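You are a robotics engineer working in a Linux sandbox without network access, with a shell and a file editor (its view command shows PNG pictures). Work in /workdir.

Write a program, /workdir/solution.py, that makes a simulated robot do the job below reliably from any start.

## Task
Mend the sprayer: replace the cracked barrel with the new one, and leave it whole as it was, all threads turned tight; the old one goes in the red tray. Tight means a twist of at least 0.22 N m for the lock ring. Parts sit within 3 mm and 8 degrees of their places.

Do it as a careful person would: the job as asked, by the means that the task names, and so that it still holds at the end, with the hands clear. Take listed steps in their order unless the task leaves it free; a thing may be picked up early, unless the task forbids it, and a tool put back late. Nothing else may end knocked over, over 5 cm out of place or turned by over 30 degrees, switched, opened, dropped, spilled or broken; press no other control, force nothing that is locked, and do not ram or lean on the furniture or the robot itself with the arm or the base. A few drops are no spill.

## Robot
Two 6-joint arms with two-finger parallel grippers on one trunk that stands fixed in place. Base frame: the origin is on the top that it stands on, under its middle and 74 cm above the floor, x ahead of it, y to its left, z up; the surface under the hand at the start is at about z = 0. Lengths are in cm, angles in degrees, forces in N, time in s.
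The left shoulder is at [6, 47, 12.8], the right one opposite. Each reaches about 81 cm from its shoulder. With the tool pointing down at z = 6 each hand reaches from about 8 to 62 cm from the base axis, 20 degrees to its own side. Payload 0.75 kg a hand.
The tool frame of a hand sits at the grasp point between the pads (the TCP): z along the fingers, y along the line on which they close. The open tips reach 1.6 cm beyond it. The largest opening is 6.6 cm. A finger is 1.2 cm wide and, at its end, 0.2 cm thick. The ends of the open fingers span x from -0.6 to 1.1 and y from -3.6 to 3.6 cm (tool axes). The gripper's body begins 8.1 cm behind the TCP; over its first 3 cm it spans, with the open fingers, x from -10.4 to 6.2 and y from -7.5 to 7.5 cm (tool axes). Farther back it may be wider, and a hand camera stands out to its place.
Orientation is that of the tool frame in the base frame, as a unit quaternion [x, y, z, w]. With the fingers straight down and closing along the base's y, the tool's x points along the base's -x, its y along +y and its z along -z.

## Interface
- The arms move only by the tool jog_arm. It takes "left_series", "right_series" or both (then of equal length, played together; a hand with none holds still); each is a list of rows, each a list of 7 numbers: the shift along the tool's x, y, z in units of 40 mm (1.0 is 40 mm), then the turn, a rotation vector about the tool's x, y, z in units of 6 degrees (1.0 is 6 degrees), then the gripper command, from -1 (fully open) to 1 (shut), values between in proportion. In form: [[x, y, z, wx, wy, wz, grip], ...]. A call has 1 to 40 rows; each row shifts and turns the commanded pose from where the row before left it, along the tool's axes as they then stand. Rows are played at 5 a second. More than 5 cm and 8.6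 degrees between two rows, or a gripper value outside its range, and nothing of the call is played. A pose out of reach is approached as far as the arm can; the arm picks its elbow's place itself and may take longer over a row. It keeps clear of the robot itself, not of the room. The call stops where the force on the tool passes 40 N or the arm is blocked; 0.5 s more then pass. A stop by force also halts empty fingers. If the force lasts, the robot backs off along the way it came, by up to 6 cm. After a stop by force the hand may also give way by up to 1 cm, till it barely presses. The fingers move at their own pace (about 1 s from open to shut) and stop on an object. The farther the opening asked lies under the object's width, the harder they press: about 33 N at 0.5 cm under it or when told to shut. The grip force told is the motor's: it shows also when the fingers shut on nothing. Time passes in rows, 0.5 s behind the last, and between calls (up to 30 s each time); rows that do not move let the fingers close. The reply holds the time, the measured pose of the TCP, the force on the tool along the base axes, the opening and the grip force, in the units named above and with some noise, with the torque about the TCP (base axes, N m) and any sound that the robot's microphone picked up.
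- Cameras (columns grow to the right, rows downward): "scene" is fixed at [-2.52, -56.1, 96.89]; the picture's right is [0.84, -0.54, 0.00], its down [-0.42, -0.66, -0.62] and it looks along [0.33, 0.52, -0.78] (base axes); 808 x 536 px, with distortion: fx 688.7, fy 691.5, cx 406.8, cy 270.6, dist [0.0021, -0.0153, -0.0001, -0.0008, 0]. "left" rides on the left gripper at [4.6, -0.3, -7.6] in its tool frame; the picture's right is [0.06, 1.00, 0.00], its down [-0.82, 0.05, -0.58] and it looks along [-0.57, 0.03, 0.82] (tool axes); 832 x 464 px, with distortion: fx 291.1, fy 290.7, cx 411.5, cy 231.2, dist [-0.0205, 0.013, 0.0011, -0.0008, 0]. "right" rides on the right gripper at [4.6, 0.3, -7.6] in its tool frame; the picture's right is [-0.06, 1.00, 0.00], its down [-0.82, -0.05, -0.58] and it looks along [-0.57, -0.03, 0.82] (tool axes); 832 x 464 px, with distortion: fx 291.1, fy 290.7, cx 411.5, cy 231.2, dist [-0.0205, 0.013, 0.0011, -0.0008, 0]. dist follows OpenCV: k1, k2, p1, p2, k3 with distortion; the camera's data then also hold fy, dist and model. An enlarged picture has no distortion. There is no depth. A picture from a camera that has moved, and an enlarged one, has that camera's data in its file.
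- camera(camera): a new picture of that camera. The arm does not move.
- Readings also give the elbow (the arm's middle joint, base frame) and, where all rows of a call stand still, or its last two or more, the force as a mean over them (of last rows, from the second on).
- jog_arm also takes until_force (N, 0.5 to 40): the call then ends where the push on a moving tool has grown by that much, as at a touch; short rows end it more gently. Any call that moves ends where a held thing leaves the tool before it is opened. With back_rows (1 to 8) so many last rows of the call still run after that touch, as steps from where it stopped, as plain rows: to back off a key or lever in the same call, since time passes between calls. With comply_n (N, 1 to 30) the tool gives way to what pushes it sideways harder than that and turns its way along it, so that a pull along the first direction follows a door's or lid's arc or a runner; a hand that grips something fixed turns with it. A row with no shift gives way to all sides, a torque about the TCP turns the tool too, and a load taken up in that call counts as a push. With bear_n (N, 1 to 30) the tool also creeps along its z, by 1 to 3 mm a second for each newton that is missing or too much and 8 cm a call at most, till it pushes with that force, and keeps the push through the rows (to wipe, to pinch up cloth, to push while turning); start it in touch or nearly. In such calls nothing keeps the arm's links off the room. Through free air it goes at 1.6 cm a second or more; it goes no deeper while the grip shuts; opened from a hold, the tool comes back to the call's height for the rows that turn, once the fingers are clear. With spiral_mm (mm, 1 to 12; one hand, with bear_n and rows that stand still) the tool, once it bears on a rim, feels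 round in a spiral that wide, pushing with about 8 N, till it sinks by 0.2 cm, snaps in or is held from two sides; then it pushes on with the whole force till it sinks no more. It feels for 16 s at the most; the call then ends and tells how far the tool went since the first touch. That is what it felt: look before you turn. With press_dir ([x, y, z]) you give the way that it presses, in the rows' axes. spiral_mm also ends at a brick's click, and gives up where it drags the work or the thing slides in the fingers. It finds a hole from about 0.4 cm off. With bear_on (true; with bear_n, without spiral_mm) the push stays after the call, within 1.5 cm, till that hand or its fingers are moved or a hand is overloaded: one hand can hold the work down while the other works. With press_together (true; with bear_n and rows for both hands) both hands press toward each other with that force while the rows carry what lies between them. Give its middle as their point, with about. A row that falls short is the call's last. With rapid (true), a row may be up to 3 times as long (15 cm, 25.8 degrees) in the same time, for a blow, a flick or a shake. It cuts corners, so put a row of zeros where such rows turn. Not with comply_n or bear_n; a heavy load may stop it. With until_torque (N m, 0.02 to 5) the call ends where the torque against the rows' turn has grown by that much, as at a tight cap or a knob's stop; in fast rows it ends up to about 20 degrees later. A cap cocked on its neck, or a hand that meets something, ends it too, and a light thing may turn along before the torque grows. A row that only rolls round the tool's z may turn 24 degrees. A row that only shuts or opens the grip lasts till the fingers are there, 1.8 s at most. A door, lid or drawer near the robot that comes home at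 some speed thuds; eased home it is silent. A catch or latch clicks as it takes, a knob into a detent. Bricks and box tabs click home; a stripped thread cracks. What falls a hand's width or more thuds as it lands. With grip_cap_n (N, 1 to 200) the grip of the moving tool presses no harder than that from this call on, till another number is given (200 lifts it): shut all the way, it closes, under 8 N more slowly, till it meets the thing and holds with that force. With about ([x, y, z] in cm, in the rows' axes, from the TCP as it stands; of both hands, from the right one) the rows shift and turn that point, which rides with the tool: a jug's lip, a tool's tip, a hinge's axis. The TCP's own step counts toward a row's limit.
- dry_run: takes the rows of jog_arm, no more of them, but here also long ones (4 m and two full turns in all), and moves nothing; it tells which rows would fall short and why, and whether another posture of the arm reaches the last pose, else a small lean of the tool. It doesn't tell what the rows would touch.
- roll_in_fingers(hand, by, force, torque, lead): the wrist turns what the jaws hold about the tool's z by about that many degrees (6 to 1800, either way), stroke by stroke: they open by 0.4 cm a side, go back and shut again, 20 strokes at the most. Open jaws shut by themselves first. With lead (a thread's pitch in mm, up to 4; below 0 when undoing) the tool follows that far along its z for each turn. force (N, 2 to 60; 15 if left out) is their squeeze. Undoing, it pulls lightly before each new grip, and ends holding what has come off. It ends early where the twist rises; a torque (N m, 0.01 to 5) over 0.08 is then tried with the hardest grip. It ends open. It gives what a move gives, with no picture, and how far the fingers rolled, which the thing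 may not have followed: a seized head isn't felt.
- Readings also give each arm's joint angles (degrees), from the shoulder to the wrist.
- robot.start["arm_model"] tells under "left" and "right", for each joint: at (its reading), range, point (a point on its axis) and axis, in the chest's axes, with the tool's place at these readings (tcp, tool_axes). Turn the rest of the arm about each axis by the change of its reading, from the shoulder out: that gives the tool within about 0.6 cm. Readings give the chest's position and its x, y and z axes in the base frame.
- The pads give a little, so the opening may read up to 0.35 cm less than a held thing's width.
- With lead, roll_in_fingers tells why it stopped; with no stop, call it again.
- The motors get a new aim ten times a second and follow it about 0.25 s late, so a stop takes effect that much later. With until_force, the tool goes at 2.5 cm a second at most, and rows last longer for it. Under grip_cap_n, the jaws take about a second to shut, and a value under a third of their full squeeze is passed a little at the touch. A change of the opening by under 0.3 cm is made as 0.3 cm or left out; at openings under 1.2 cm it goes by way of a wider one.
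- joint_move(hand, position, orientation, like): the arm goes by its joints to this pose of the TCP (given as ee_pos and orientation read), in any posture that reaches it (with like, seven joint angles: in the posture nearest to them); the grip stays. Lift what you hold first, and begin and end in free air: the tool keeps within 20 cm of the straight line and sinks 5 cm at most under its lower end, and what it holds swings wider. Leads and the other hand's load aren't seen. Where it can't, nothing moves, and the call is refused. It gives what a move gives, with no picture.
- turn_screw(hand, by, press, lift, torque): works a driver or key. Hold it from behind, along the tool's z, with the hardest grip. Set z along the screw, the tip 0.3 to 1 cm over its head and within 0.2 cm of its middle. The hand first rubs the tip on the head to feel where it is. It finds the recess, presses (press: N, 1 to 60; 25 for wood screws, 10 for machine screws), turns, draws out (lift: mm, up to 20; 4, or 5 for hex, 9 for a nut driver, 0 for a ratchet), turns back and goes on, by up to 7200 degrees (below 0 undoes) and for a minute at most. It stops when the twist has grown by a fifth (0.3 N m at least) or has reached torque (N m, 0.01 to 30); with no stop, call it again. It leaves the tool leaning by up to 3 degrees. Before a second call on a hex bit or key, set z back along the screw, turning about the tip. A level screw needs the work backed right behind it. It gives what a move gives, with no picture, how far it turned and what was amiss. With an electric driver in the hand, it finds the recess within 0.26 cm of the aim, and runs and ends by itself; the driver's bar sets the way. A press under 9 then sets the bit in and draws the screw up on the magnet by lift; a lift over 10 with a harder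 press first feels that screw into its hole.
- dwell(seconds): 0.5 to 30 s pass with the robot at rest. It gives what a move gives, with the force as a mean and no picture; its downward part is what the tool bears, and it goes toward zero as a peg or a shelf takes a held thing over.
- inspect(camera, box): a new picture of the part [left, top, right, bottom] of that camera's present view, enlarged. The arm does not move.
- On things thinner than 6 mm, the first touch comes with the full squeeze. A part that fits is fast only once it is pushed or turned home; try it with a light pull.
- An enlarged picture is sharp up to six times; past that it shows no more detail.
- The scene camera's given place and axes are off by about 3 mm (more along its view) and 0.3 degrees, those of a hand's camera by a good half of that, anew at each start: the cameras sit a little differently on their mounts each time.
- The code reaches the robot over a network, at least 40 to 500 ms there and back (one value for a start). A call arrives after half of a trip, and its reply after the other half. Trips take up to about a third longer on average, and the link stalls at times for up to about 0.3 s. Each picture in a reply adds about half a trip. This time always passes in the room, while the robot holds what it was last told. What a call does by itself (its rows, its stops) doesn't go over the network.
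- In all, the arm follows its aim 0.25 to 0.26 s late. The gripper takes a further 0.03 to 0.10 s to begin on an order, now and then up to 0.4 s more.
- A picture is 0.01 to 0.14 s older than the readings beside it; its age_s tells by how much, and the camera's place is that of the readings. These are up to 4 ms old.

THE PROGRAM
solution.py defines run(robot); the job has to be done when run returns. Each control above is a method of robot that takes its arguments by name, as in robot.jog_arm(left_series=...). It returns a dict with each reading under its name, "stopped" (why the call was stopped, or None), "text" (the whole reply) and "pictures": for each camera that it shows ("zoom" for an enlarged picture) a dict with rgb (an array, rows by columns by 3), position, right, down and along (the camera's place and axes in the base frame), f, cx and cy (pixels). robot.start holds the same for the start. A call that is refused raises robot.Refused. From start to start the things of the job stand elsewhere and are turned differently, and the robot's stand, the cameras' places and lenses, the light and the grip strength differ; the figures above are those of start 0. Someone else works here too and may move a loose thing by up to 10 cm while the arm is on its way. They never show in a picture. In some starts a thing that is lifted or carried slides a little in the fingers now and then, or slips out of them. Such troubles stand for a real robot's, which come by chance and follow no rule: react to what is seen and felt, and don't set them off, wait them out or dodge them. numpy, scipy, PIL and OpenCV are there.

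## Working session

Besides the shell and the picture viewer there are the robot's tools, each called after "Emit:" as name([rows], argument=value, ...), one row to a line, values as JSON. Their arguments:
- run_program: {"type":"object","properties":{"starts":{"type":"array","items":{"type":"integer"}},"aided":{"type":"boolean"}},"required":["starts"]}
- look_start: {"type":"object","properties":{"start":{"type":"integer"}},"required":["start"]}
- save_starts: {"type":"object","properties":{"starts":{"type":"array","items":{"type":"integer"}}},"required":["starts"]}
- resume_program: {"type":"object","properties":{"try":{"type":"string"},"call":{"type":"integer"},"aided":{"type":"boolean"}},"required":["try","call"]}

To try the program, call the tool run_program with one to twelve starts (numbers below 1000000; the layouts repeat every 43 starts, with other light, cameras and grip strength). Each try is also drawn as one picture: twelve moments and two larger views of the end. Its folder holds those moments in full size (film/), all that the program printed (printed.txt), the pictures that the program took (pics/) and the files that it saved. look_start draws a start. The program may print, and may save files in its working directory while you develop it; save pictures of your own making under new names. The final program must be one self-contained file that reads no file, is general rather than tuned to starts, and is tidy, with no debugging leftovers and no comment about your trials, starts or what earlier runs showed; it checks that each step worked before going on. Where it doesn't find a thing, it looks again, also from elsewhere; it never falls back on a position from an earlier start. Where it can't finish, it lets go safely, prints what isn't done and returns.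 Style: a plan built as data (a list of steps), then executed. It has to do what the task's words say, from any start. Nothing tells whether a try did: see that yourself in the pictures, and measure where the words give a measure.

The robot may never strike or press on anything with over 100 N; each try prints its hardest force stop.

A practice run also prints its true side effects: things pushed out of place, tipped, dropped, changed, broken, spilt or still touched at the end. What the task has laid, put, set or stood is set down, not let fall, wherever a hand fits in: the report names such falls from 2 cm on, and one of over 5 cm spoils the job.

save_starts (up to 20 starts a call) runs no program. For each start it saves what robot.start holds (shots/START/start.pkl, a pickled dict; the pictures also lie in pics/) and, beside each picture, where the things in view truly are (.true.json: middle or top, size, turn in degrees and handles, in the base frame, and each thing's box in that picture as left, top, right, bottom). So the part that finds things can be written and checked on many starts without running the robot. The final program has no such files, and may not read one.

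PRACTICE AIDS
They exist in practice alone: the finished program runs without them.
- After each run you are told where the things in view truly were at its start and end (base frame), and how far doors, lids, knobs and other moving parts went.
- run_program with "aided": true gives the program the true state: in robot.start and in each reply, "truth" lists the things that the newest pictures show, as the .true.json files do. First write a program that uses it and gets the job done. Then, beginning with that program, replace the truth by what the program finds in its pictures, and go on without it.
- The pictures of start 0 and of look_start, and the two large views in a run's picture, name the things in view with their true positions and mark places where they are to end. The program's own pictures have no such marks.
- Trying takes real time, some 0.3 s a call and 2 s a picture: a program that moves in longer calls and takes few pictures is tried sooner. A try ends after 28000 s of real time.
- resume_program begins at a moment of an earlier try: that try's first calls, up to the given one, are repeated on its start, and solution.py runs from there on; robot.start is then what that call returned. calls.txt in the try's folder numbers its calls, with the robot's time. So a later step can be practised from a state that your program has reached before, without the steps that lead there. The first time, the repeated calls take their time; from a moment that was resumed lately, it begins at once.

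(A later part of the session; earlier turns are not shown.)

```bash
cd /workdir; cat src/d_vision.py src/e_kin.py src/f_bench.py
```

```text
# ---------------------------------------------------------------- seeing

class View:
    """A picture with its camera. Colours are kept as tones: brightness, redness and blueness
    on a log scale, so that steps between two paints depend little on the light."""

    def __init__(self, picture, correction=Pose()):
        axes = np.array([picture["right"], picture["down"], picture["along"]], float).T
        self.pose = correction @ Pose(picture["position"], Rotation.from_matrix(axes).as_matrix())
        self.focus = vec(picture["f"], picture.get("fy", picture["f"]))
        self.centre = vec(picture["cx"], picture["cy"])
        self.lens = np.array(picture.get("dist", np.zeros(5)), float)
        self.rgb = np.asarray(picture["rgb"])
        self.size = vec(self.rgb.shape[1], self.rgb.shape[0])
        self.blocked_at = np.full(self.rgb.shape[:2], 1e3, np.float32)
        smooth = cv2.GaussianBlur(self.rgb.astype(np.float32), (0, 0), 0.9)
        r, g, b = cv2.split(np.log(smooth + 14))
        self.tones = cv2.merge([0.45 * np.log(smooth.mean(axis=2) + 14), r - g, b - g])

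    def bend(self, flat):
        k1, k2, p1, p2, k3 = self.lens
        x, y = flat[..., 0], flat[..., 1]
        rr = np.minimum(x * x + y * y, 4.0)
        gain = 1 + rr * (k1 + rr * (k2 + rr * k3))
        return np.stack([x * gain + 2 * p1 * x * y + p2 * (rr + 2 * x * x),
                         y * gain + 2 * p2 * x * y + p1 * (rr + 2 * y * y)], axis=-1)

    def project(self, points):
        q = (np.asarray(points, float) - self.pose.p) @ self.pose.R
        flat = (q[..., :2] / np.maximum(q[..., 2:], 0.05)).clip(-4, 4)
        return self.bend(flat) * self.focus + self.centre

    def rays(self, pixels):
        bent = (np.asarray(pixels, float) - self.centre) / self.focus
        flat = bent
        for _ in range(4 if self.lens.any() else 0):
            flat = flat + 0.9 * (bent - self.bend(flat))
        return unit(np.concatenate([flat, np.ones_like(flat[..., :1])], axis=-1) @ self.pose.R.T)

    def scale(self, point):
        """Pixels to the centimetre at that point."""
        return self.focus[0] / max((point - self.pose.p) @ self.pose.axis, 1.0)

    def shows(self, points):
        """Which points are in the picture and not behind the robot."""
        pixels = self.project(points)
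        inside = ((pixels > 2) & (pixels < self.size - 3)).all(axis=-1)
        at = np.where(inside[..., None], pixels, 0).astype(int)
        return inside & (np.linalg.norm(points - self.pose.p, axis=-1) < self.blocked_at[at[..., 1], at[..., 0]])

    def sample(self, pixels):
        """Tones at a table of pixels (rows, columns, 2)."""
        return cv2.remap(self.tones, pixels.astype(np.float32), None, cv2.INTER_LINEAR,
                         borderMode=cv2.BORDER_REPLICATE)

    def block_by_balls(self, balls):
        ranges = np.linalg.norm(balls[:, :3] - self.pose.p, axis=1)
        for k in np.argsort(-ranges):
            centre, radius = balls[k, :3], balls[k, 3]
            if (centre - self.pose.p) @ self.pose.axis > 2 * radius:
                cv2.circle(self.blocked_at, self.project(centre).astype(int).tolist(),
                           int(radius * self.scale(centre)) + 1, float(ranges[k] + radius), -1)

    def block_by_hull(self, points):
        hull = cv2.convexHull(self.project(points).astype(np.int32))
        cv2.fillConvexPoly(self.blocked_at, hull, 0.0)
        cv2.polylines(self.blocked_at, [hull], True, 0.0, int(0.025 * self.focus[0]))


def cast(placed, eye, rays):
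    """Depth and paint of what each ray meets first, among (shape, pose) pairs."""
    nearest, paints = np.full(len(rays), np.inf), np.zeros(len(rays), int)
    for shape, pose in placed:
        start, directions = (eye - pose.p) @ pose.R, rays @ pose.R
        for solid in shape:
            depths = solid.depth(start, directions)
            paints[depths < nearest] = PAINT_NAMES.index(solid.paint)
            nearest = np.minimum(nearest, depths)
    return nearest, paints


class Edges:
    """Where a shape at a pose would show a step of colour in a view, and what step.
    `others` are placed shapes that may hide it or lie behind it."""

    def __init__(self, view, shape, pose, others=(), step=0.25):
        eye, own = view.pose.p, [(shape, pose)]
        outlines = [solid.outline((eye - pose.p) @ pose.R, step) for solid in shape]
        points, along = (np.vstack(column) for column in zip(*outlines))
        world = pose(points)
        reach = np.linalg.norm(world - eye, axis=1)
        front = cast(own, eye, unit(world - eye))[0] > reach - 0.06
        points, along, world, reach = points[front], along[front], world[front], reach[front]
        pixels = view.project(world)
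        normals = unit(view.project(world + 0.01 * along @ pose.R.T) - pixels)[:, ::-1] * (-1, 1)
        aside = max(1.5, 0.08 * view.scale(pose.p))
        rays = view.rays(np.vstack([pixels + aside * normals, pixels - aside * normals]))
        depths, paints = (a.reshape(2, -1) for a in cast(own, eye, rays))
        self.possible = max(1, int((paints[0] != paints[1]).sum()))
        other_depths, other_paints = (a.reshape(2, -1) for a in cast(others, eye, rays))
        other_paints[other_paints == HOLLOW] = PAINT_NAMES.index("black")
        paints = np.where(np.isinf(depths), other_paints, paints)
        keep = (paints[0] != paints[1]) & (other_depths > reach - 0.5).all(axis=0) & view.shows(world)
        self.points, self.pixels, self.normals = points[keep], pixels[keep], normals[keep]
        change = PAINT_TONES[paints[0, keep]] - PAINT_TONES[paints[1, keep]]
        self.strength = np.linalg.norm(change * (0.5, 1, 1), axis=1).clip(0.1, 0.6)  # shade and gloss weaken steps of brightness
        self.strength[(paints[:, keep] == HOLLOW).any(axis=0)] = 0.1
        self.either_way = self.strength < 0.15
        self.change = unit(change)

    def __len__(self):
        return len(self.points)

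    @property
    def share(self):
        return min(1.0, len(self) / self.possible)

    def match(self, difference):
        """How well tone differences (edges, cases, 3) agree with the steps that are expected."""
        along = np.einsum("eck,ek->ec", difference, self.change)
        size = np.linalg.norm(difference, axis=2)
        return np.where(self.either_way[:, None], size, 2 * along - size) / self.strength[:, None]

    def best_shift(self, view, radius):
        """The shift of the whole outline, within `radius` pixels, that fits the picture best."""
        gap = max(1.5, radius / 9)
        line = gap * np.arange(-int(radius / gap + 0.01), int(radius / gap + 0.01) + 1)
        shifts = np.stack(np.meshgrid(line, line), axis=-1).reshape(-1, 2)
        at, out = self.pixels[:, None] + shifts, (gap + 0.5) * self.normals[:, None]
        match = (2 * self.match(view.sample(at + out) - view.sample(at - out))).clip(0, 1)
        scores = np.average(match, axis=0, weights=self.strength)
        return shifts[scores.argmax()], float(scores.max())

    def offsets(self, view, radius, width):
        """For each point, how far along its normal the likeliest step lies, and how clear it is."""
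        gap = width / 3
        count = int(radius / gap) + 1
        line = np.arange(-count - 3, count + 4) * gap
        tones = view.sample(self.pixels[:, None] + line[:, None] * self.normals[:, None])
        line = line[3:-3]
        broad = self.match(tones[:, 6:] - tones[:, :-6])
        sharp = self.match(tones[:, 4:-2] - tones[:, 2:-4])
        liking = np.sqrt(broad.clip(0, 1) * sharp.clip(0, None)) * np.exp(-0.5 * (line / radius) ** 2)
        best = liking[:, 1:-1].argmax(axis=1) + 1
        rows = np.arange(len(self))
        before, peak, after = (sharp[rows, best + k] for k in (-1, 0, 1))
        nudge = (0.5 * (after - before) / np.maximum(2 * peak - before - after, 1e-6)).clip(-1, 1)
        return line[best] + gap * nudge, (2.5 * broad[rows, best]).clip(0, 1)


class Fit:
    """A pose found in a picture: `share` of the outline is in sight, `quality` of that is borne out.
    `support` also counts how long that outline is."""

    def __init__(self, pose, quality=0.0, share=0.0, count=0):
        self.pose, self.quality, self.share = pose, quality, share
        self.merit = quality * min(1.0, 0.4 + share)
        self.support = (quality - 0.5) * count

    def __bool__(self):
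        return bool(self.merit > 0.5 and self.share > 0.3)


NO_FIT = Fit(Pose())


def fit_outline(view, shape, guess, pivot, freedom, radius, others=()):
    """Draw a shape's outline onto the picture's edges, from a guess that may be `radius` off.
    `freedom` is how far the guess is trusted: level shift, height, tilt and yaw about `pivot`."""
    level, height, tilt, yaw = freedom
    trust = np.diag(1 / vec(level, level, height, tilt, tilt, yaw) ** 2)

    def posed(x):
        R = turn(x[3:])
        return Pose(pivot + x[:3] + R @ (guess.p - pivot), R @ guess.R)

    x = np.zeros(6)
    stages = [("shift", radius)] + [("shift", radius / 3)] * (radius > 2) + [("draw", r) for r in (3, 2, 1.4, 1)]
    for kind, reach in stages:
        edges = Edges(view, shape, posed(x), others)
        if len(edges) < 12:
            return Fit(posed(x))
        scale = view.scale(posed(x)(edges.points).mean(axis=0))
        tight = max(1.2, 0.07 * scale)
        if kind == "shift":
            shift = edges.best_shift(view, reach * scale)[0]
            offsets, clear = edges.normals @ shift, np.ones(len(edges))
            noise, softnesses = 0.15 * reach * scale, [1e3]
        else:
            offsets, clear = edges.offsets(view, 2 * reach * tight, max(1.5, 0.05 * scale))
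            noise, softnesses = 0.5 * reach * tight, np.geomspace(2, 0.7, 5) * reach * tight
        goals = edges.pixels + offsets[:, None] * edges.normals

        def misses(x):
            return ((goals - view.project(posed(x)(edges.points))) * edges.normals).sum(axis=1)

        miss = misses(x)
        slope = np.array([(miss - misses(x + 0.01 * e)) / 0.01 for e in np.eye(6)]).T
        for round_, softness in enumerate(softnesses):
            left = miss - slope @ change if round_ else miss
            weight = clear / (1 + (left / softness) ** 2) ** 2 * 30 / len(edges) / noise ** 2
            change = np.linalg.solve(slope.T @ (weight[:, None] * slope) + trust,
                                     slope.T @ (weight * miss) - trust @ x)
        x = x + change
    borne = clear * (np.abs(misses(x)) < 1.3 * tight)
    return Fit(posed(x), float(np.average(borne, weights=edges.strength + 0.2)), edges.share, len(edges))


# ---------------------------------------------------------------- the robot's build

SHOULDERS = {"left": vec(6, 47, 12.8), "right": vec(6, -47, 12.8)}
MIRRORS = {"left": vec(-1, 1, 1, -1, 1, -1), "right": np.ones(6)}
UPPER_ARM, FOREARM, HAND, ELBOW_BEND = 30.59, 30.0, 19.98, 11.25
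JOINT_LOW, JOINT_HIGH = vec(-120, -95, 26, -165, 14, -168), vec(120, 64, 165, 165, 120, 168)
JOINT_STEPS = vec(2.5, 2.5, 3, 6, 6, 10)
OPEN = 6.6
CAMERA_PLACE = vec(4.6, 0, -7.6)

# Balls (x, y, z, radius) that cover the gripper, in its tool frame; a finger's y counts from its pad.
FINGER_BALLS = np.array([(0.1, 0.2, 1.1, 0.6), (0, 0.4, -0.2, 0.85), (0, 0.8, -1.8, 1.15),
                         (0, 1.3, -3.7, 1.6), (0, 2.0, -6.2, 2.2)])
PALM_BALLS = np.array([(4.4, 0, -8.8, 1.9), (-8.0, 0, -10.4, 3.0), (-4.5, 0, -11.5, 2.4), (0, 0, -14.0, 3.6),
                       (0, 0, -18.0, 3.6)] + [(0, y, -10.4, 3.2) for y in (-4.8, 0, 4.8)])
# What a finger and its mount hide from the hand's camera.
FINGER_HULLS = [np.array([(0.7, 0, 1.6), (-0.6, 0, 1.6), (0.7, 0.2, 1.6), (1.45, 3.0, -3.6),
                          (-2.0, 0.5, -6.5), (-2.0, 3.0, -6.5)]),
                np.array([(1.85, 1.8, -3.8), (1.85, 6.5, -3.8), (-2.0, 1.8, -6.5), (-2.0, 7.0, -6.5)])]
# The edge of a finger as that camera sees it.
FINGER_EDGE = np.array([(1.18, 2.06, -1.0), (0.88, 0.05, 1.6), (-0.1, 0, 1.6), (-0.62, 0, -1.5)])
# The camera post between the arms, and the arms' feet.
TRUNK = [Cone((0, 0, 0), (0, 0, 9.5), 5.3, 4.2, "black"), Cone((0, 0, 8), (-16.5, 0, 56.5), 3.0, 3.0, "black"),
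         Cone((-15.5, 0, 56), (-12.5, 0, 73), 4.0, 8.0, "black")]
for _foot in SHOULDERS.values():
    TRUNK += [Cone(_foot * (1, 1, 0), _foot * (1, 1, 0.7), 11.5, 5.0, "black"),
              Block(_foot * (1, 1, 0) - (21, 5.5, 0), _foot * (1, 1, 0) + (0, 5.5, 4.5), "black")]


def mount_error(view, opening):
    """How far a hand's camera sits off its given place, by where the dark fingers show in its view
    (taken in the tool's axes). None if they don't stand out."""
    along = np.tile(np.diff(FINGER_EDGE, axis=0), (8, 1))
    points = np.tile(FINGER_EDGE[:-1], (8, 1)) + np.linspace(0.12, 0.88, 8).repeat(3)[:, None] * along + (0, opening / 2, 0)
    points, along = np.vstack([points, points * (1, -1, 1)]), np.vstack([along, along * (-1, 1, -1)])
    normals = unit(view.project(points + 0.01 * along) - view.project(points))[:, ::-1] * (-1, 1)
    error = np.zeros(3)
    for step, count, gap in ((0.15, 6, 3.0), (0.05, 3, 1.5), (0.015, 3, 1.0)):
        trials = error + step * np.array(list(itertools.product(range(-count, count + 1), repeat=3)))
        pixels = view.project(points - trials[:, None])
        steps = (view.sample(pixels + gap * normals) - view.sample(pixels - gap * normals))[..., 0]
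        scores = np.sqrt(steps.clip(0)).mean(axis=1)
        error = trials[scores.argmax()]
    return error if scores.max() > 0.33 else None


def about(axis, angles):
    """Rotations about y (axis 1) or z (axis 2), one for each angle."""
    i, j = (axis + 1) % 3, (axis + 2) % 3
    R = np.tile(np.eye(3), (len(angles), 1, 1))
    R[:, i, i] = R[:, j, j] = np.cos(np.radians(angles))
    R[:, j, i] = np.sin(np.radians(angles))
    R[:, i, j] = -R[:, j, i]
    return R


def links(side, postures):
    """Top of the upper arm, elbow, wrist, TCP and tool axes for rows of six joint angles."""
    q = np.atleast_2d(postures).T
    swung = about(2, q[0])
    top = SHOULDERS[side] + UPPER_ARM * (swung @ about(1, q[1]))[:, :, 2]
    elbow = SHOULDERS[side] + UPPER_ARM * (swung @ about(1, q[1] + ELBOW_BEND))[:, :, 2]
    forearm = swung @ about(1, q[1] + q[2])
    wrist = elbow + FOREARM * forearm[:, :, 2]
    axes = forearm @ about(2, q[3]) @ about(1, q[4]) @ about(2, q[5])
    return top, elbow, wrist, wrist + HAND * axes[:, :, 2], axes


def tool_at(side, posture):
    tcp, axes = links(side, posture)[3:]
    return Pose(tcp[0], axes[0])


def posture_for(side, tool):
    """Joint angles that reach a pose, or None. The wrist is always bent the same way,
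    so that it never has to pass its dead point."""
    wrist = tool.p - HAND * tool.axis - SHOULDERS[side]
    cosine = (wrist @ wrist - UPPER_ARM ** 2 - FOREARM ** 2) / (2 * UPPER_ARM * FOREARM)
    if abs(cosine) > 1:
        return None
    bend = np.arccos(cosine)
    lean = (np.arctan2(length(wrist[:2]), wrist[2])
            - np.arctan2(FOREARM * np.sin(bend), UPPER_ARM + FOREARM * np.cos(bend)))
    arm = vec(bearing(wrist), np.degrees(lean) - ELBOW_BEND, np.degrees(bend) + ELBOW_BEND)
    M = (spin(arm[0]) @ turn([0, arm[1] + arm[2], 0])).T @ tool.R
    hand = vec(bearing(M[:, 2]), np.degrees(np.arccos(np.clip(M[2, 2], -1, 1))), bearing(M[2] * (-1, 1, 0)))
    posture = np.r_[arm, hand]
    return posture if (posture > JOINT_LOW).all() and (posture < JOINT_HIGH).all() else None


def postures_for(side, tools):
    """The postures through a row of poses, or None if the arm can't go smoothly through them all."""
    postures = []
    for tool in tools:
        posture = posture_for(side, tool)
        if posture is None or postures and np.abs(posture - postures[-1]).max() > 50:
            return None
        postures.append(posture)
    return np.array(postures)


def strain(postures):
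    """How near a row of postures comes to the joints' limits, and how twisted it is."""
    margins = np.minimum(postures - JOINT_LOW, JOINT_HIGH - postures)
    return float(((15 - margins).clip(0).sum(axis=1) / 10 + np.abs(postures[:, 3:6:2]).sum(axis=1) / 300).max())


def lifted(side, posture, height, drawn_in):
    """A posture with the hand at least so high, and drawn toward the shoulder as far as that takes."""
    tool = tool_at(side, posture)
    inward = unit((SHOULDERS[side] - tool.p) * (1, 1, 0))
    for distance in range(drawn_in, 32, 2):
        found = posture_for(side, tool.raised(max(0, height - tool.p[2])).shifted(distance * inward))
        if found is not None:
            return found
    return posture


def along_corners(corners):
    """Postures on the straight lines from each corner to the next, about 2 cm of the tool's way apart."""
    return np.vstack([np.linspace(a, b, int(np.abs((b - a) / JOINT_STEPS).max()) + 2) for a, b in zip(corners, corners[1:])])


def arm_balls(side, postures, opening, load=()):
    """Balls that cover the arm in each posture: the fingers first, then the load, then the rest."""
    top, elbow, wrist, tcp, axes = links(side, postures)
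    finger = FINGER_BALLS + (0, opening / 2, 0, 0)
    local = np.vstack([finger, finger * (1, -1, 1, 1), np.reshape(load, (-1, 4)), PALM_BALLS])
    hand = tcp[:, None] + local[:, :3] @ axes.transpose(0, 2, 1)
    shares = np.linspace(0, 1, 7)[None, :, None]
    forearm = wrist[:, None] + shares * (elbow - wrist)[:, None]
    upper = top[:, None] + shares * (SHOULDERS[side] - top)[:, None]
    centres = np.concatenate([hand, forearm, upper], axis=1)
    radii = np.r_[local[:, 3], 3.6, 4.4, 4.4, 3.8, 3.8, 4.4, 5.4, 4.6, [3.6] * 6]
    return np.concatenate([centres, np.broadcast_to(radii[:, None], centres.shape[:2] + (1,))], axis=2)


# ---------------------------------------------------------------- what is known of the table

CORNER = vec(-10, -75, 0)
GRID = CORNER + np.stack(np.meshgrid(np.arange(86), np.arange(151), [0], indexing="ij"), axis=-1)[:, :, 0]
GRID_X, GRID_Y = GRID[..., 0], GRID[..., 1]
TABLE_TOP = (GRID_X > -7) & (GRID_X < 61) & (GRID_Y > -68)
UNSEEN, BARE, CLUTTER, WHITE = range(4)
GROUND_HEIGHTS = vec(2.5, 0.0, 4.4, 9.0)
LEAFLET_SLOPE, LEAFLET_HEIGHT, HEADROOM, SHELF_HEIGHT = 1.8, 27.5, 42, 51


def cells(points):
    """Indices of the grid cells under some points."""
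    at = np.rint(np.asarray(points)[..., :2] - CORNER[:2]).astype(int)
    return at[..., 0].clip(0, GRID.shape[0] - 1), at[..., 1].clip(0, GRID.shape[1] - 1)


def covers(placed, view, points):
    """Which points are, in a view, in line with one of some placed shapes."""
    return np.isfinite(cast(placed, view.pose.p, unit(points - view.pose.p).reshape(-1, 3))[0]).reshape(points.shape[:-1])


def shows_paint(tones, shown, name):
    """Which cells have about the tones of a paint, counted from those of the table round them."""
    plain = (shown & (np.linalg.norm(tones, axis=2) < 0.13)).astype(np.float32)
    tones = tones - cv2.blur(tones * plain[..., None], (17, 17)) / (cv2.blur(plain, (17, 17))[..., None] + 0.02)
    paint = vec(*PAINTS[name])
    return ((np.linalg.norm((tones - paint) * (0.7, 1, 1), axis=2) < 0.1 + 0.35 * length(paint))
            & (tones @ paint > 0.3 * paint @ paint))


def best(fits, count=1):
    return sorted(fits, key=lambda fit: -fit.merit)[:count]


class Bench:
    """The places of the things of the job, the heights of the parts `fitted` in the sprayer, where `lost`
    parts last were, and a map of whatever else is on the table. Behind `back`, past the farthest thing,
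    leaflets may lean and shelves may hang."""

    def __init__(self):
        self.places, self.lost = {}, {}
        self.fitted = {part: part.seat for part in ASSEMBLED}
        self.charts = {"scene": np.zeros(GRID_X.shape, int), "hand": np.zeros(GRID_X.shape, int)}
        self.back = 35.0
        self.redraw()

    def shape(self, thing):
        if thing is SPRAYER:
            return SPRAYER.shape + [solid.raised(height) for part, height in self.fitted.items() for solid in part.shape]
        return thing.shape

    def placed(self, *but):
        return [(self.shape(thing), pose) for thing, pose in self.places.items() if thing not in but]

    def note(self, thing, pose):
        self.places[thing] = pose
        self.lost.pop(thing, None)
        far = pose(thing.middle)[0] + thing.radius + 2.5
        if far > self.back + 0.5:
            self.back = far
            self.redraw()

    def lose(self, part):
        if part in self.places:
            self.lost.setdefault(part, self.places.pop(part))

    def last_pose(self, thing):
        return self.lost.get(thing) or self.places.get(thing)

    def weigh(self, view, thing, fit):
        """Take from a fit's merit what speaks against it: a part that floats or is sunk in the table,
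        and any thing that is far from where it last was, or is turned over."""
        middle, before, doubt = fit.pose(thing.middle), self.last_pose(thing), 0.0
        if isinstance(thing, Part):
            distance = length(middle - view.pose.p)
            doubt += ((middle[2] - thing.level(fit.pose.tilt) + 0.005 * distance) / (0.3 + 0.09 * distance)) ** 2
        if before:
            doubt += min(0.009 * length((middle - before(thing.middle))[:2]), 0.2)
            doubt += 0.05 * (angle_between(fit.pose.axis, before.axis) > 45)
        fit.merit *= np.exp(-doubt)
        return fit

    def open_ground(self, view):
        """The cells that a view shows from high enough, with no known thing before them."""
        covered = ndimage.binary_dilation(covers(self.placed() + [(TRUNK, Pose())], view, GRID), np.ones((3, 3)), 2)
        return view.shows(GRID) & (unit(GRID - view.pose.p)[..., 2] < -0.45) & ~covered

    def table_tone(self, view):
        """The tones of the bare table in a view, or None if too little of it shows."""
        middle = self.open_ground(view) & TABLE_TOP & (GRID_X < self.back) & (GRID_Y > -30)
        return np.median(view.sample(view.project(GRID))[middle], axis=0) if middle.sum() > 80 else None

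    def chart(self, view, source):
        table = self.table_tone(view)
        if table is None:
            return
        bright, red, blue = np.moveaxis(cv2.medianBlur(view.sample(view.project(GRID)) - table, 3), -1, 0)
        tint = np.hypot(red, blue)
        white = (tint < 0.25) & (bright > 0.02) & (bright + 2 * red > 0.11)
        bare = (tint < 0.06) & (bright > -0.3) & ~white
        solid = ndimage.binary_opening(~bare, np.ones((2, 2)))
        seen = self.open_ground(view)
        self.charts[source][seen] = np.where(solid, np.where(white, WHITE, CLUTTER), BARE)[seen]
        self.redraw()

    def redraw(self):
        self.ground = np.where(self.charts["scene"] != UNSEEN, self.charts["scene"], self.charts["hand"])
        self.ground[(self.ground == WHITE) & (GRID_X > self.back)] = CLUTTER
        heights = np.maximum(GROUND_HEIGHTS[self.ground], (LEAFLET_SLOPE * (GRID_X - self.back)).clip(0, LEAFLET_HEIGHT))
        heights[~TABLE_TOP & (GRID_X > 0)] = HEADROOM
        self.room = ndimage.distance_transform_edt(np.arange(HEADROOM) + 0.5 > heights[..., None]) - 0.5
        usable = TABLE_TOP & (GRID_X <= self.back)
        self.bare_within = ndimage.distance_transform_edt(usable & (self.ground == BARE))
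        self.free_within = ndimage.distance_transform_edt(usable & (self.ground <= BARE))

    def distances(self, points, but=()):
        """How far each point is from the known things and the robot's trunk."""
        flat = points.reshape(-1, 3)
        each = [distance_to(shape, pose, flat) for shape, pose in self.placed(*but) + [(TRUNK, Pose())]]
        return np.min(each, axis=0).reshape(points.shape[:-1])

    def room_at(self, points):
        """How far each point is from the table, from a shelf and from what is only charted."""
        charted = ndimage.map_coordinates(self.room, np.moveaxis(points - CORNER - 0.5 * UP, -1, 0), order=1, mode="nearest")
        shelf = np.linalg.norm((vec(min(self.back + 3, 50), SHELF_HEIGHT) - points[..., ::2]).clip(0), axis=-1)
        return np.min([charted, shelf, points[..., 2]], axis=0)

    def hunt(self, view, thing, within):
        """Search a view for a thing, so far from the camera: where its colour shows, in every way that it can rest."""
        shape, others, table = self.shape(thing), self.placed(thing), self.table_tone(view)
        if table is None:
            return NO_FIT

        def trial(pose):
            edges = Edges(view, shape, pose, others, step=0.6)
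            if len(edges) < 10:
                return Fit(pose)
            quality = edges.best_shift(view, 4.0 * view.scale(pose(thing.middle)))[1]
            return self.weigh(view, thing, Fit(pose, quality, edges.share))

        fits = [NO_FIT]
        for height in {thing.ways_to_rest(0, 0)[k](thing.middle)[2] for k in (0, -1)}:
            points = GRID + height * UP
            shown = view.shows(points) & ~covers([(TRUNK, Pose())], view, points)
            alike = shown & shows_paint(view.sample(view.project(points)) - table, shown, thing.paint)
            marked = alike & TABLE_TOP & (GRID_X < 54) & (np.linalg.norm(GRID - view.pose.p, axis=2) < within)
            mass = cv2.GaussianBlur(marked.astype(float), (0, 0), 2.0) - 1e-5 * np.hypot(GRID_X - 30.1, GRID_Y - 0.3)
            peaks = (mass == ndimage.maximum_filter(mass, 5)) & (mass > 0.07)
            choices = [[pose for pose in thing.ways_to_rest(*spot[:2]) if abs(pose(thing.middle)[2] - height) < 0.1]
                       for spot in GRID[peaks][np.argsort(-mass[peaks])[:30]]]
            choices.sort(key=lambda poses: -max(trial(pose).merit for pose in poses[::5]))
            for start in best([trial(pose) for poses in choices[:6] for pose in poses], 6):
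                fit = fit_outline(view, shape, start.pose, start.pose(thing.middle), (4, 0.4, 1.5, 15), 4.0, others)
                covered = shown & covers([(shape, fit.pose)], view, points)
                if (alike & covered).sum() > 0.12 * covered.sum():
                    fits.append(self.weigh(view, thing, fit))
        return best(fits)[0]
```

```bash
cd /workdir; cat src/g_arm.py src/h_rig.py
```

```text
# ---------------------------------------------------------------- moving an arm

JOINT_DOUBT = vec(0.6, 0.6, 0.8, 1.5, 1.5, 3.5)  # how far a joint may be off its reading
JOINT_PLAY = vec(0.12, 0.48, 0.4, 0.1, 0.16, 0.12)  # how far it trails its command
FAST, BRISK, SLOW, CREEP = 4.0, 2.5, 1.2, 0.4  # cm a row


class Trouble(Exception):
    """Something didn't go as meant."""


class Arm:
    """One arm. Its joints are truly off their readings by `errors`, which it learns from what its
    camera sees; all poses given to it and by it are true ones. `slack` is where each joint stands
    in its play, and `hold` the pose of `load` in the tool's axes."""

    def __init__(self, robot, side, readings):
        self.robot, self.side, self.readings = robot, side, readings
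        self.shoulder = SHOULDERS[side]
        self.errors, self.doubt = np.zeros(6), np.diag(JOINT_DOUBT ** 2)
        self.slack = np.zeros(6)
        self.opening = OPEN
        self.load, self.hold = None, None
        self.mount_error = None
        self.camera_view(robot.start["pictures"][side])

    def read(self, name):
        return self.readings[f"{self.side}_{name}"]

    @property
    def posture(self):
        return np.delete(self.read("joint angles"), 2) * MIRRORS[self.side] + self.errors

    @property
    def pose_as_read(self):
        return Pose(self.read("ee_pos"), Rotation.from_quat(self.read("orientation")).as_matrix())

    @property
    def pose(self):
        error = tool_at(self.side, self.posture - self.errors).inverse() @ tool_at(self.side, self.posture)
        return self.pose_as_read @ error

    @property
    def load_pose(self):
        return self.pose @ self.hold

    @property
    def holds_part(self):
        return isinstance(self.load, Part) and self.read("grip_width") > 0.5

    @property
    def twist(self):
        """The torque that the hand feels against a positive roll."""
        return -float(np.dot(self.read("moment"), self.pose.axis))

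    def reach_to(self, points):
        return np.linalg.norm((points - self.shoulder)[..., :2], axis=-1)

    def balls(self, postures, opening=None):
        load = []
        if isinstance(self.load, Part):
            load = np.c_[self.hold(self.load.balls[:, :3]), self.load.balls[:, 3]]
        opening = self.read("grip_width") if opening is None else opening
        return arm_balls(self.side, postures, opening, load)

    def camera_view(self, picture):
        """A picture of this hand's camera, taken just now, with the camera in its true place."""
        view = View(picture, self.pose_as_read.inverse())
        if self.mount_error is None and self.load is None:
            self.mount_error = mount_error(view, self.read("grip_width"))
        view.pose = self.pose @ view.pose.shifted(0 if self.mount_error is None else self.mount_error)
        return view

    def learn(self, seen, true, doubts):
        """Correct the joint errors by a pose that was seen and is known within `doubts`.
        Returns the change that this makes to everything that the hand's camera saw."""
        def offset(a, b):
            return np.r_[b.p - a.p, turn_of(b.R @ a.R.T)]

        before, posture = self.pose, self.posture
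        relative = tool_at(self.side, posture).inverse() @ seen
        slope = np.array([offset(seen, tool_at(self.side, posture + e) @ relative) for e in np.eye(6)]).T
        doubt = self.doubt + np.diag((0.15 * JOINT_DOUBT) ** 2)
        gain = doubt @ slope.T @ np.linalg.inv(slope @ doubt @ slope.T + np.diag(np.square(doubts)))
        self.errors = self.errors + gain @ offset(seen, true)
        self.doubt = doubt - gain @ slope @ doubt
        return self.pose @ before.inverse()

    def jog(self, steps, **options):
        """Play steps (shift and turn, in the tool's axes). Returns whether a torque stop that was asked for came."""
        grip = 1 - 2 * self.opening / OPEN
        rows = [[*map(float, np.divide(step, (4, 4, 4, 6, 6, 6))), grip] for step in steps]
        for first in range(0, len(rows), 40):
            before = self.posture
            try:
                reply = self.robot.jog_arm(**{f"{self.side}_series": rows[first:first + 40]}, **options)
            except self.robot.Refused as refusal:
                raise Trouble(f"a move of the {self.side} arm was refused: {refusal}")
            self.readings.update(reply)
            moved, stopped = self.posture - before, reply["stopped"]
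            self.slack = np.where(np.abs(moved) > 0.15, np.sign(moved) * JOINT_PLAY, self.slack)
            if stopped and "until_torque" in options and "torque" in stopped:
                return True
            if stopped:
                raise Trouble(f"the {self.side} arm was stopped: {stopped}")
            if "out of reach" in reply["text"]:
                break
        return False

    def glide(self, path, pace):
        """Go through a row of poses, the first being where the hand is, easing in and out."""
        efforts = np.cumsum([0] + [max(shift / pace, angle / 7.5, 1e-4) for shift, angle in map(Pose.gap, path, path[1:])])
        count = int(efforts[-1] + 2.6) if efforts[-1] > 0.5 else 1
        speeds = np.minimum(1, 0.4 * np.minimum(np.arange(count) + 1, count - np.arange(count)))
        marks = np.interp(efforts[-1] * np.cumsum(speeds) / speeds.sum(), efforts, np.arange(len(path)))
        poses = path[:1] + [path[int(mark)].toward(path[int(np.ceil(mark))], mark % 1) for mark in marks]
        steps = [a.inverse() @ b for a, b in zip(poses, poses[1:])]
        self.jog([np.r_[step.p, turn_of(step.R)] for step in steps])

    def pass_through(self, postures, pace):
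        self.glide([tool_at(self.side, posture - self.errors) for posture in postures], pace)

    def follow(self, corners, pace):
        """Go by straight lines between postures."""
        self.pass_through(along_corners(corners), pace)
        self.slack = np.sign(corners[-1] - corners[-2]) * JOINT_PLAY

    def move(self, goal, pace=SLOW):
        """Go straight to a pose nearby. Joints that turn back first take up their play."""
        start, end = (posture_for(self.side, pose) for pose in (self.pose, goal))
        if start is None or end is None:
            return self.glide([self.pose, goal], pace)
        change = end - start
        take_up = (np.abs(change) > 0.3 * JOINT_PLAY) * (np.sign(change) * JOINT_PLAY - self.slack)
        self.slack = (self.slack + change + take_up).clip(-JOINT_PLAY, JOINT_PLAY)
        self.pass_through([start, start + take_up, end + take_up], pace)

    def settle(self, goal, within):
        """Go to a pose, and go on correcting till the soft joints have got the load's foot, or the fingers, there."""
        tip = self.hold.p if self.holds_part else np.zeros(3)
        for _ in range(4):
            if length((goal(tip) - self.pose(tip)) * (1, 1, 0.6)) < within and self.pose.gap(goal)[1] < 0.4 + 4 * within:
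                return
            self.move(goal)

    def roll(self, angle, rate=20.0, **options):
        count = max(1, int(np.ceil(abs(angle) / rate)))
        return self.jog([(0, 0, 0, 0, 0, angle / count)] * count, **options)

    def bear(self, force, seconds, way, roll=0.0):
        """Creep one way for so long, pushing no harder than `force`. Returns how far the hand went."""
        start, steps = self.pose, np.zeros((int(5 * seconds), 6))
        steps[:2, 5] = roll / 2
        self.jog(steps, bear_n=force, press_dir=(way @ start.R).tolist())
        return float((self.pose.p - start.p) @ way)

    def creep(self, way, depth, force):
        """Go one way till something holds the hand back, by about `depth` at the most."""
        self.move(self.pose.shifted(0.35 * way))
        while depth > 0:
            seconds = np.clip(1.0 + depth / (0.4 * force), 1.2, 4.0)
            gone = self.bear(force, seconds, way)
            depth -= gone
            if gone < 0.08 * force * seconds:
                return

    def open(self, opening=OPEN):
        self.opening = opening
        self.jog([np.zeros(6)])

    def shut(self, force):
        self.opening = 0.0
        self.jog([np.zeros(6)] * 2, grip_cap_n=force)

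    def grips(self, width):
        return abs(self.read("grip_width") - width) < 0.3


# ---------------------------------------------------------------- getting about and finding things

ROOMY = 3.0
SEARCH_SPOTS = [vec(x, y, 0) for x, y in ((28, 0), (28, -22), (28, 24), (12, -14), (12, 18), (44, -10), (44, 16),
                                          (28, 44), (28, -38), (20, 66))]


def as_it_rests(thing, pose):
    """A fitted pose, made plumb if the thing stands and level about its axis if it lies."""
    middle = pose(thing.middle)
    if 30 < pose.tilt < 150:
        R = spin(bearing(pose.axis)) @ turn([0, pose.tilt, 0])
    else:
        R = swing(pose.axis, UP * np.sign(pose.axis[2])) @ pose.R
    return Pose(middle - R @ thing.middle, R)


class Rig:
    """Both arms, the cameras and the bench. An arm that holds nothing waits at home while the other moves."""

    def __init__(self, robot):
        self.robot, self.bench = robot, Bench()
        readings = dict(robot.start)
        self.left, self.right = self.arms = [Arm(robot, side, readings) for side in ("left", "right")]

    @property
    def sprayer(self):
        return self.bench.places[SPRAYER]

    def other(self, arm):
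        return self.right if arm is self.left else self.left

    def gaps(self, arm, postures, but=(), opening=None):
        """For each posture and ball of the arm: the gap to what is known by shape, and to the rest."""
        balls = arm.balls(postures, opening)[:, :-4]
        centres, radii = balls[..., :3], balls[..., 3]
        known, other = self.bench.distances(centres, but), self.other(arm)
        if other not in but:
            theirs = other.balls(other.posture)[0]
            to_other = (cdist(centres.reshape(-1, 3), theirs[:, :3]) - theirs[:, 3]).min(axis=1)
            known = np.minimum(known, to_other.reshape(radii.shape))
        return known - radii, self.bench.room_at(centres) - radii

    def rate(self, arm, choices, but=(), opening=None):
        """How good each choice (a row of poses) is: about the room it leaves, in cm; -inf if it won't do.
        The fingers and their load may come close to the table and into what is only charted."""
        rows = [postures_for(arm.side, poses) for poses in choices]
        able = [k for k, postures in enumerate(rows) if postures is not None]
        ratings = np.full(len(choices), -np.inf)
        if able:
            but = [*but] + [self.other(arm)] * (self.other(arm).load is None)
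            known, rest = self.gaps(arm, np.vstack([rows[k] for k in able]), but, opening)
            tips = known.shape[1] - len(PALM_BALLS) - 10
            room = np.minimum(np.minimum(known, rest)[:, tips:].min(axis=1), known[:, :tips].min(axis=1) + 1)
            room = np.where(room > 0.3, room.clip(0, ROOMY) + 0.3 * rest[:, :10].min(axis=1).clip(-2, 1), -np.inf)
            ratings[able] = room.reshape(len(able), -1).min(axis=1) - [strain(rows[k]) for k in able]
        return ratings

    def shortfall(self, arm, leg, ends):
        """By how much a leg of a route comes too near something. Near the route's ends it may be as tight as they are."""
        postures = np.vstack([ends, along_corners(leg)])
        tcp = links(arm.side, postures)[3]
        slack = 0.2 * cdist(tcp[:2], tcp)[..., None]
        return max(((gap[:2, None] + slack).min(axis=0).clip(None, ROOMY) - gap).max() for gap in self.gaps(arm, postures))

    def route(self, arm, *ends):
        """The corners of a short way between two postures that keeps clear of things, or None."""
        over = [lifted(arm.side, end, *how) for end in ends for how in itertools.product((14, 21, 28, 35), (0, 10, 20))]
        aloft = [np.r_[swung, -25, 90, wrist] for swung in (ends[0][0], ends[1][0], 0)
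                 for wrist in (ends[0][3:], ends[1][3:], (0, 90, 0))]
        corners = np.vstack([ends, np.unique(np.round(over + aloft, 1), axis=0)])
        costs, tried = cdist(corners / JOINT_STEPS, corners / JOINT_STEPS) + 4, set()
        while True:
            total, onward = dijkstra(costs, indices=1, return_predecessors=True)
            if np.isinf(total[0]):
                return None
            way = [0]
            while way[-1] != 1:
                way.append(onward[way[-1]])
            untried = {tuple(sorted(leg)) for leg in zip(way, way[1:])} - tried
            if not untried:
                return corners[way]
            for a, b in untried:
                shortfall = self.shortfall(arm, corners[[a, b]], ends)
                costs[[a, b], [b, a]] += 30 * max(shortfall - 0.4, 0) if shortfall < ROOMY - 0.8 else np.inf
            tried |= untried

    def cross(self, arm, goal):
        """Go to a pose through free air."""
        end = posture_for(arm.side, goal)
        corners = None if end is None else self.route(arm, arm.posture, end)
        if corners is None:
            raise Trouble(f"the {arm.side} arm finds no clear way to {goal.p.round(1)}")
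        arm.follow(corners, BRISK if arm.load else FAST)
        if not arm.pose.is_near(goal, 4, 12):
            raise Trouble(f"the {arm.side} arm didn't get to {goal.p.round(1)}")

    def go_home(self, arm):
        home = Pose(arm.shoulder * (1, 1, 0) + (23, 0, 33), pointing(0))
        if not arm.pose.is_near(home, 6, 6):
            self.cross(arm, home)

    def travel(self, arm, goal):
        if self.other(arm).load is None:
            self.go_home(self.other(arm))
        self.cross(arm, goal)

    def go_to_look(self, arm, thing, point, aside=0):
        """Bring the hand's camera to where it sees a point, from `aside` of the shoulder's bearing."""
        choices, drawbacks = [], []
        for swung, back, above in itertools.product((0, -25, 25, -50, 50), (12, 18, 24, 32), (0, 5, 10)):
            heading = bearing(point - arm.shoulder) + aside + swung
            height = max(21, thing.height + 3) + above
            pose = Pose(point * (1, 1, 0) + spin(heading) @ (-back, 0, height), pointing(heading))
            eye = pose(CAMERA_PLACE)
            hidden = cast(self.bench.placed(thing) + [(TRUNK, Pose())], eye, unit(point - eye)[None])[0][0]
            choices.append([pose])
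            drawbacks.append(abs(swung) / 50 + back / 12 + above / 10 + 3 * (hidden < length(point - eye)))
        ratings = self.rate(arm, choices) - drawbacks
        if np.isfinite(ratings.max()):
            self.travel(arm, choices[ratings.argmax()][0])
        return np.isfinite(ratings.max())

    def view(self, arm=None):
        """A new picture from a hand's camera, or from the scene camera."""
        name = arm.side if arm else "scene"
        picture = self.robot.camera(camera=name)["pictures"][name]
        view = arm.camera_view(picture) if arm else View(picture)
        for each in self.arms:
            balls = arm_balls(each.side, each.posture, each.read("grip_width"))[0] + (0, 0, 0, 0.6)
            view.block_by_balls(balls[-14:] if each is arm else balls)
        for hull, side in itertools.product(FINGER_HULLS if arm else (), (-1, 1)):
            view.block_by_hull(arm.pose((hull + (0, arm.read("grip_width") / 2 + 0.1, 0)) * (1, side, 1)))
        return view

    def locate(self, view, thing, radius, wary=False):
        """Fit a thing within `radius` of where it was; if it isn't there, anywhere in the view.
        When `wary`, a find elsewhere counts only if it is close by, in full sight and clear."""
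        def improve(fit, guesses, reach):
            for guess in guesses:
                if fit.merit < thing.convincing:
                    new = fit_outline(view, self.bench.shape(thing), guess, guess(thing.middle), freedom, reach, others)
                    fit = best([fit, self.bench.weigh(view, thing, new)])[0]
            return fit

        def polish(fit):
            return improve(fit, thing.second_guesses(fit.pose, view.pose.p), 0.1) if fit.quality > 0.4 else fit

        others = self.bench.placed(thing) + [(arm.load.shape, arm.load_pose) for arm in self.arms if arm.holds_part]
        pose, freedom = self.bench.places.get(thing), (radius, 0.3 + 0.1 * radius, 0.7 + 0.5 * radius, 6)
        near = polish(improve(NO_FIT, thing.guesses(pose), radius)) if pose else NO_FIT
        if near.merit > 0.65:
            return near
        found = polish(self.bench.hunt(view, thing, 52 if wary else np.inf))
        return near if wary and min(found.merit, found.share) < 0.7 else best([near, found])[0]

    def sight(self, arm, thing, radius):
        """Look at a thing with a hand's camera and note its place. The sprayer, while it stands free,
        also shows the arm how it is off. Returns the view, or None if the thing isn't seen."""
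        view, before = self.view(arm), self.bench.places.get(thing)
        fit = self.locate(view, thing, radius, wary=isinstance(thing, Part))
        if not fit:
            return None
        if thing is not SPRAYER:
            self.bench.note(thing, as_it_rests(thing, fit.pose))
        elif self.right.load is SPRAYER and self.right.grips(HANDLE_WIDTH):
            self.bench.note(thing, fit.pose)
        else:
            stayed = before and not arm.errors.any() and before.is_near(fit.pose, 4.5, 12)
            true, level = (before, 1.0) if stayed else (fit.pose, 20.0)
            middle = Pose(thing.middle)
            change = arm.learn(fit.pose @ middle, standing(*true(thing.middle)[:2], true.yaw) @ middle,
                               (level, level, 0.25, 0.7, 0.7, 1.2 * level))
            view.pose = change @ view.pose
            self.bench.note(thing, as_it_rests(thing, change @ fit.pose))
        return view

    def watch(self, arm, thing, radius):
        """Sight a thing, and do so again if it has shifted: it may still be on the move."""
        for _ in range(4):
            before, view = self.bench.places.get(thing), self.sight(arm, thing, radius)
            if not view or before and length((self.bench.places[thing].p - before.p)[:2]) < 0.9:
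                break
        return view

    def overlook(self, *things):
        """Chart the table from the scene camera, after noting where it shows these things."""
        view = self.view()
        for thing in things:
            fit = self.locate(view, thing, 3.0)
            if fit:
                self.bench.places[thing] = as_it_rests(thing, fit.pose)
        self.bench.chart(view, "scene")

    def looks_for(self, thing):
        """The points to look at for a thing, and from how far aside: where it last was,
        where the scene camera shows it, then all over."""
        def all_round(pose):
            return [(pose(thing.middle) * (1, 1, 0) + thing.middle, aside) for aside in (0, 50, -50) if pose]

        last = self.bench.last_pose(thing)
        yield from all_round(last)
        self.overlook(thing)
        if self.bench.places.get(thing) is not last:
            yield from all_round(self.bench.places.get(thing))
        yield from itertools.product(SEARCH_SPOTS, (0,))
        yield from itertools.product(SEARCH_SPOTS, (60,))

    def find(self, thing, arms=None):
        """Get a close look at a thing."""
        arms = arms or [arm for arm in self.arms if arm.load is None]
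        for point, aside in self.looks_for(thing):
            arm = min(arms, key=lambda arm: arm.reach_to(point) - 10 * (arm is self.left))
            if self.go_to_look(arm, thing, point, aside):
                view = self.sight(arm, thing, 4.0)
                if view:
                    return self.bench.chart(view, "hand")
        if isinstance(thing, Part):
            self.bench.lose(thing)
        raise Trouble(f"the {thing.name} is nowhere to be seen")
```

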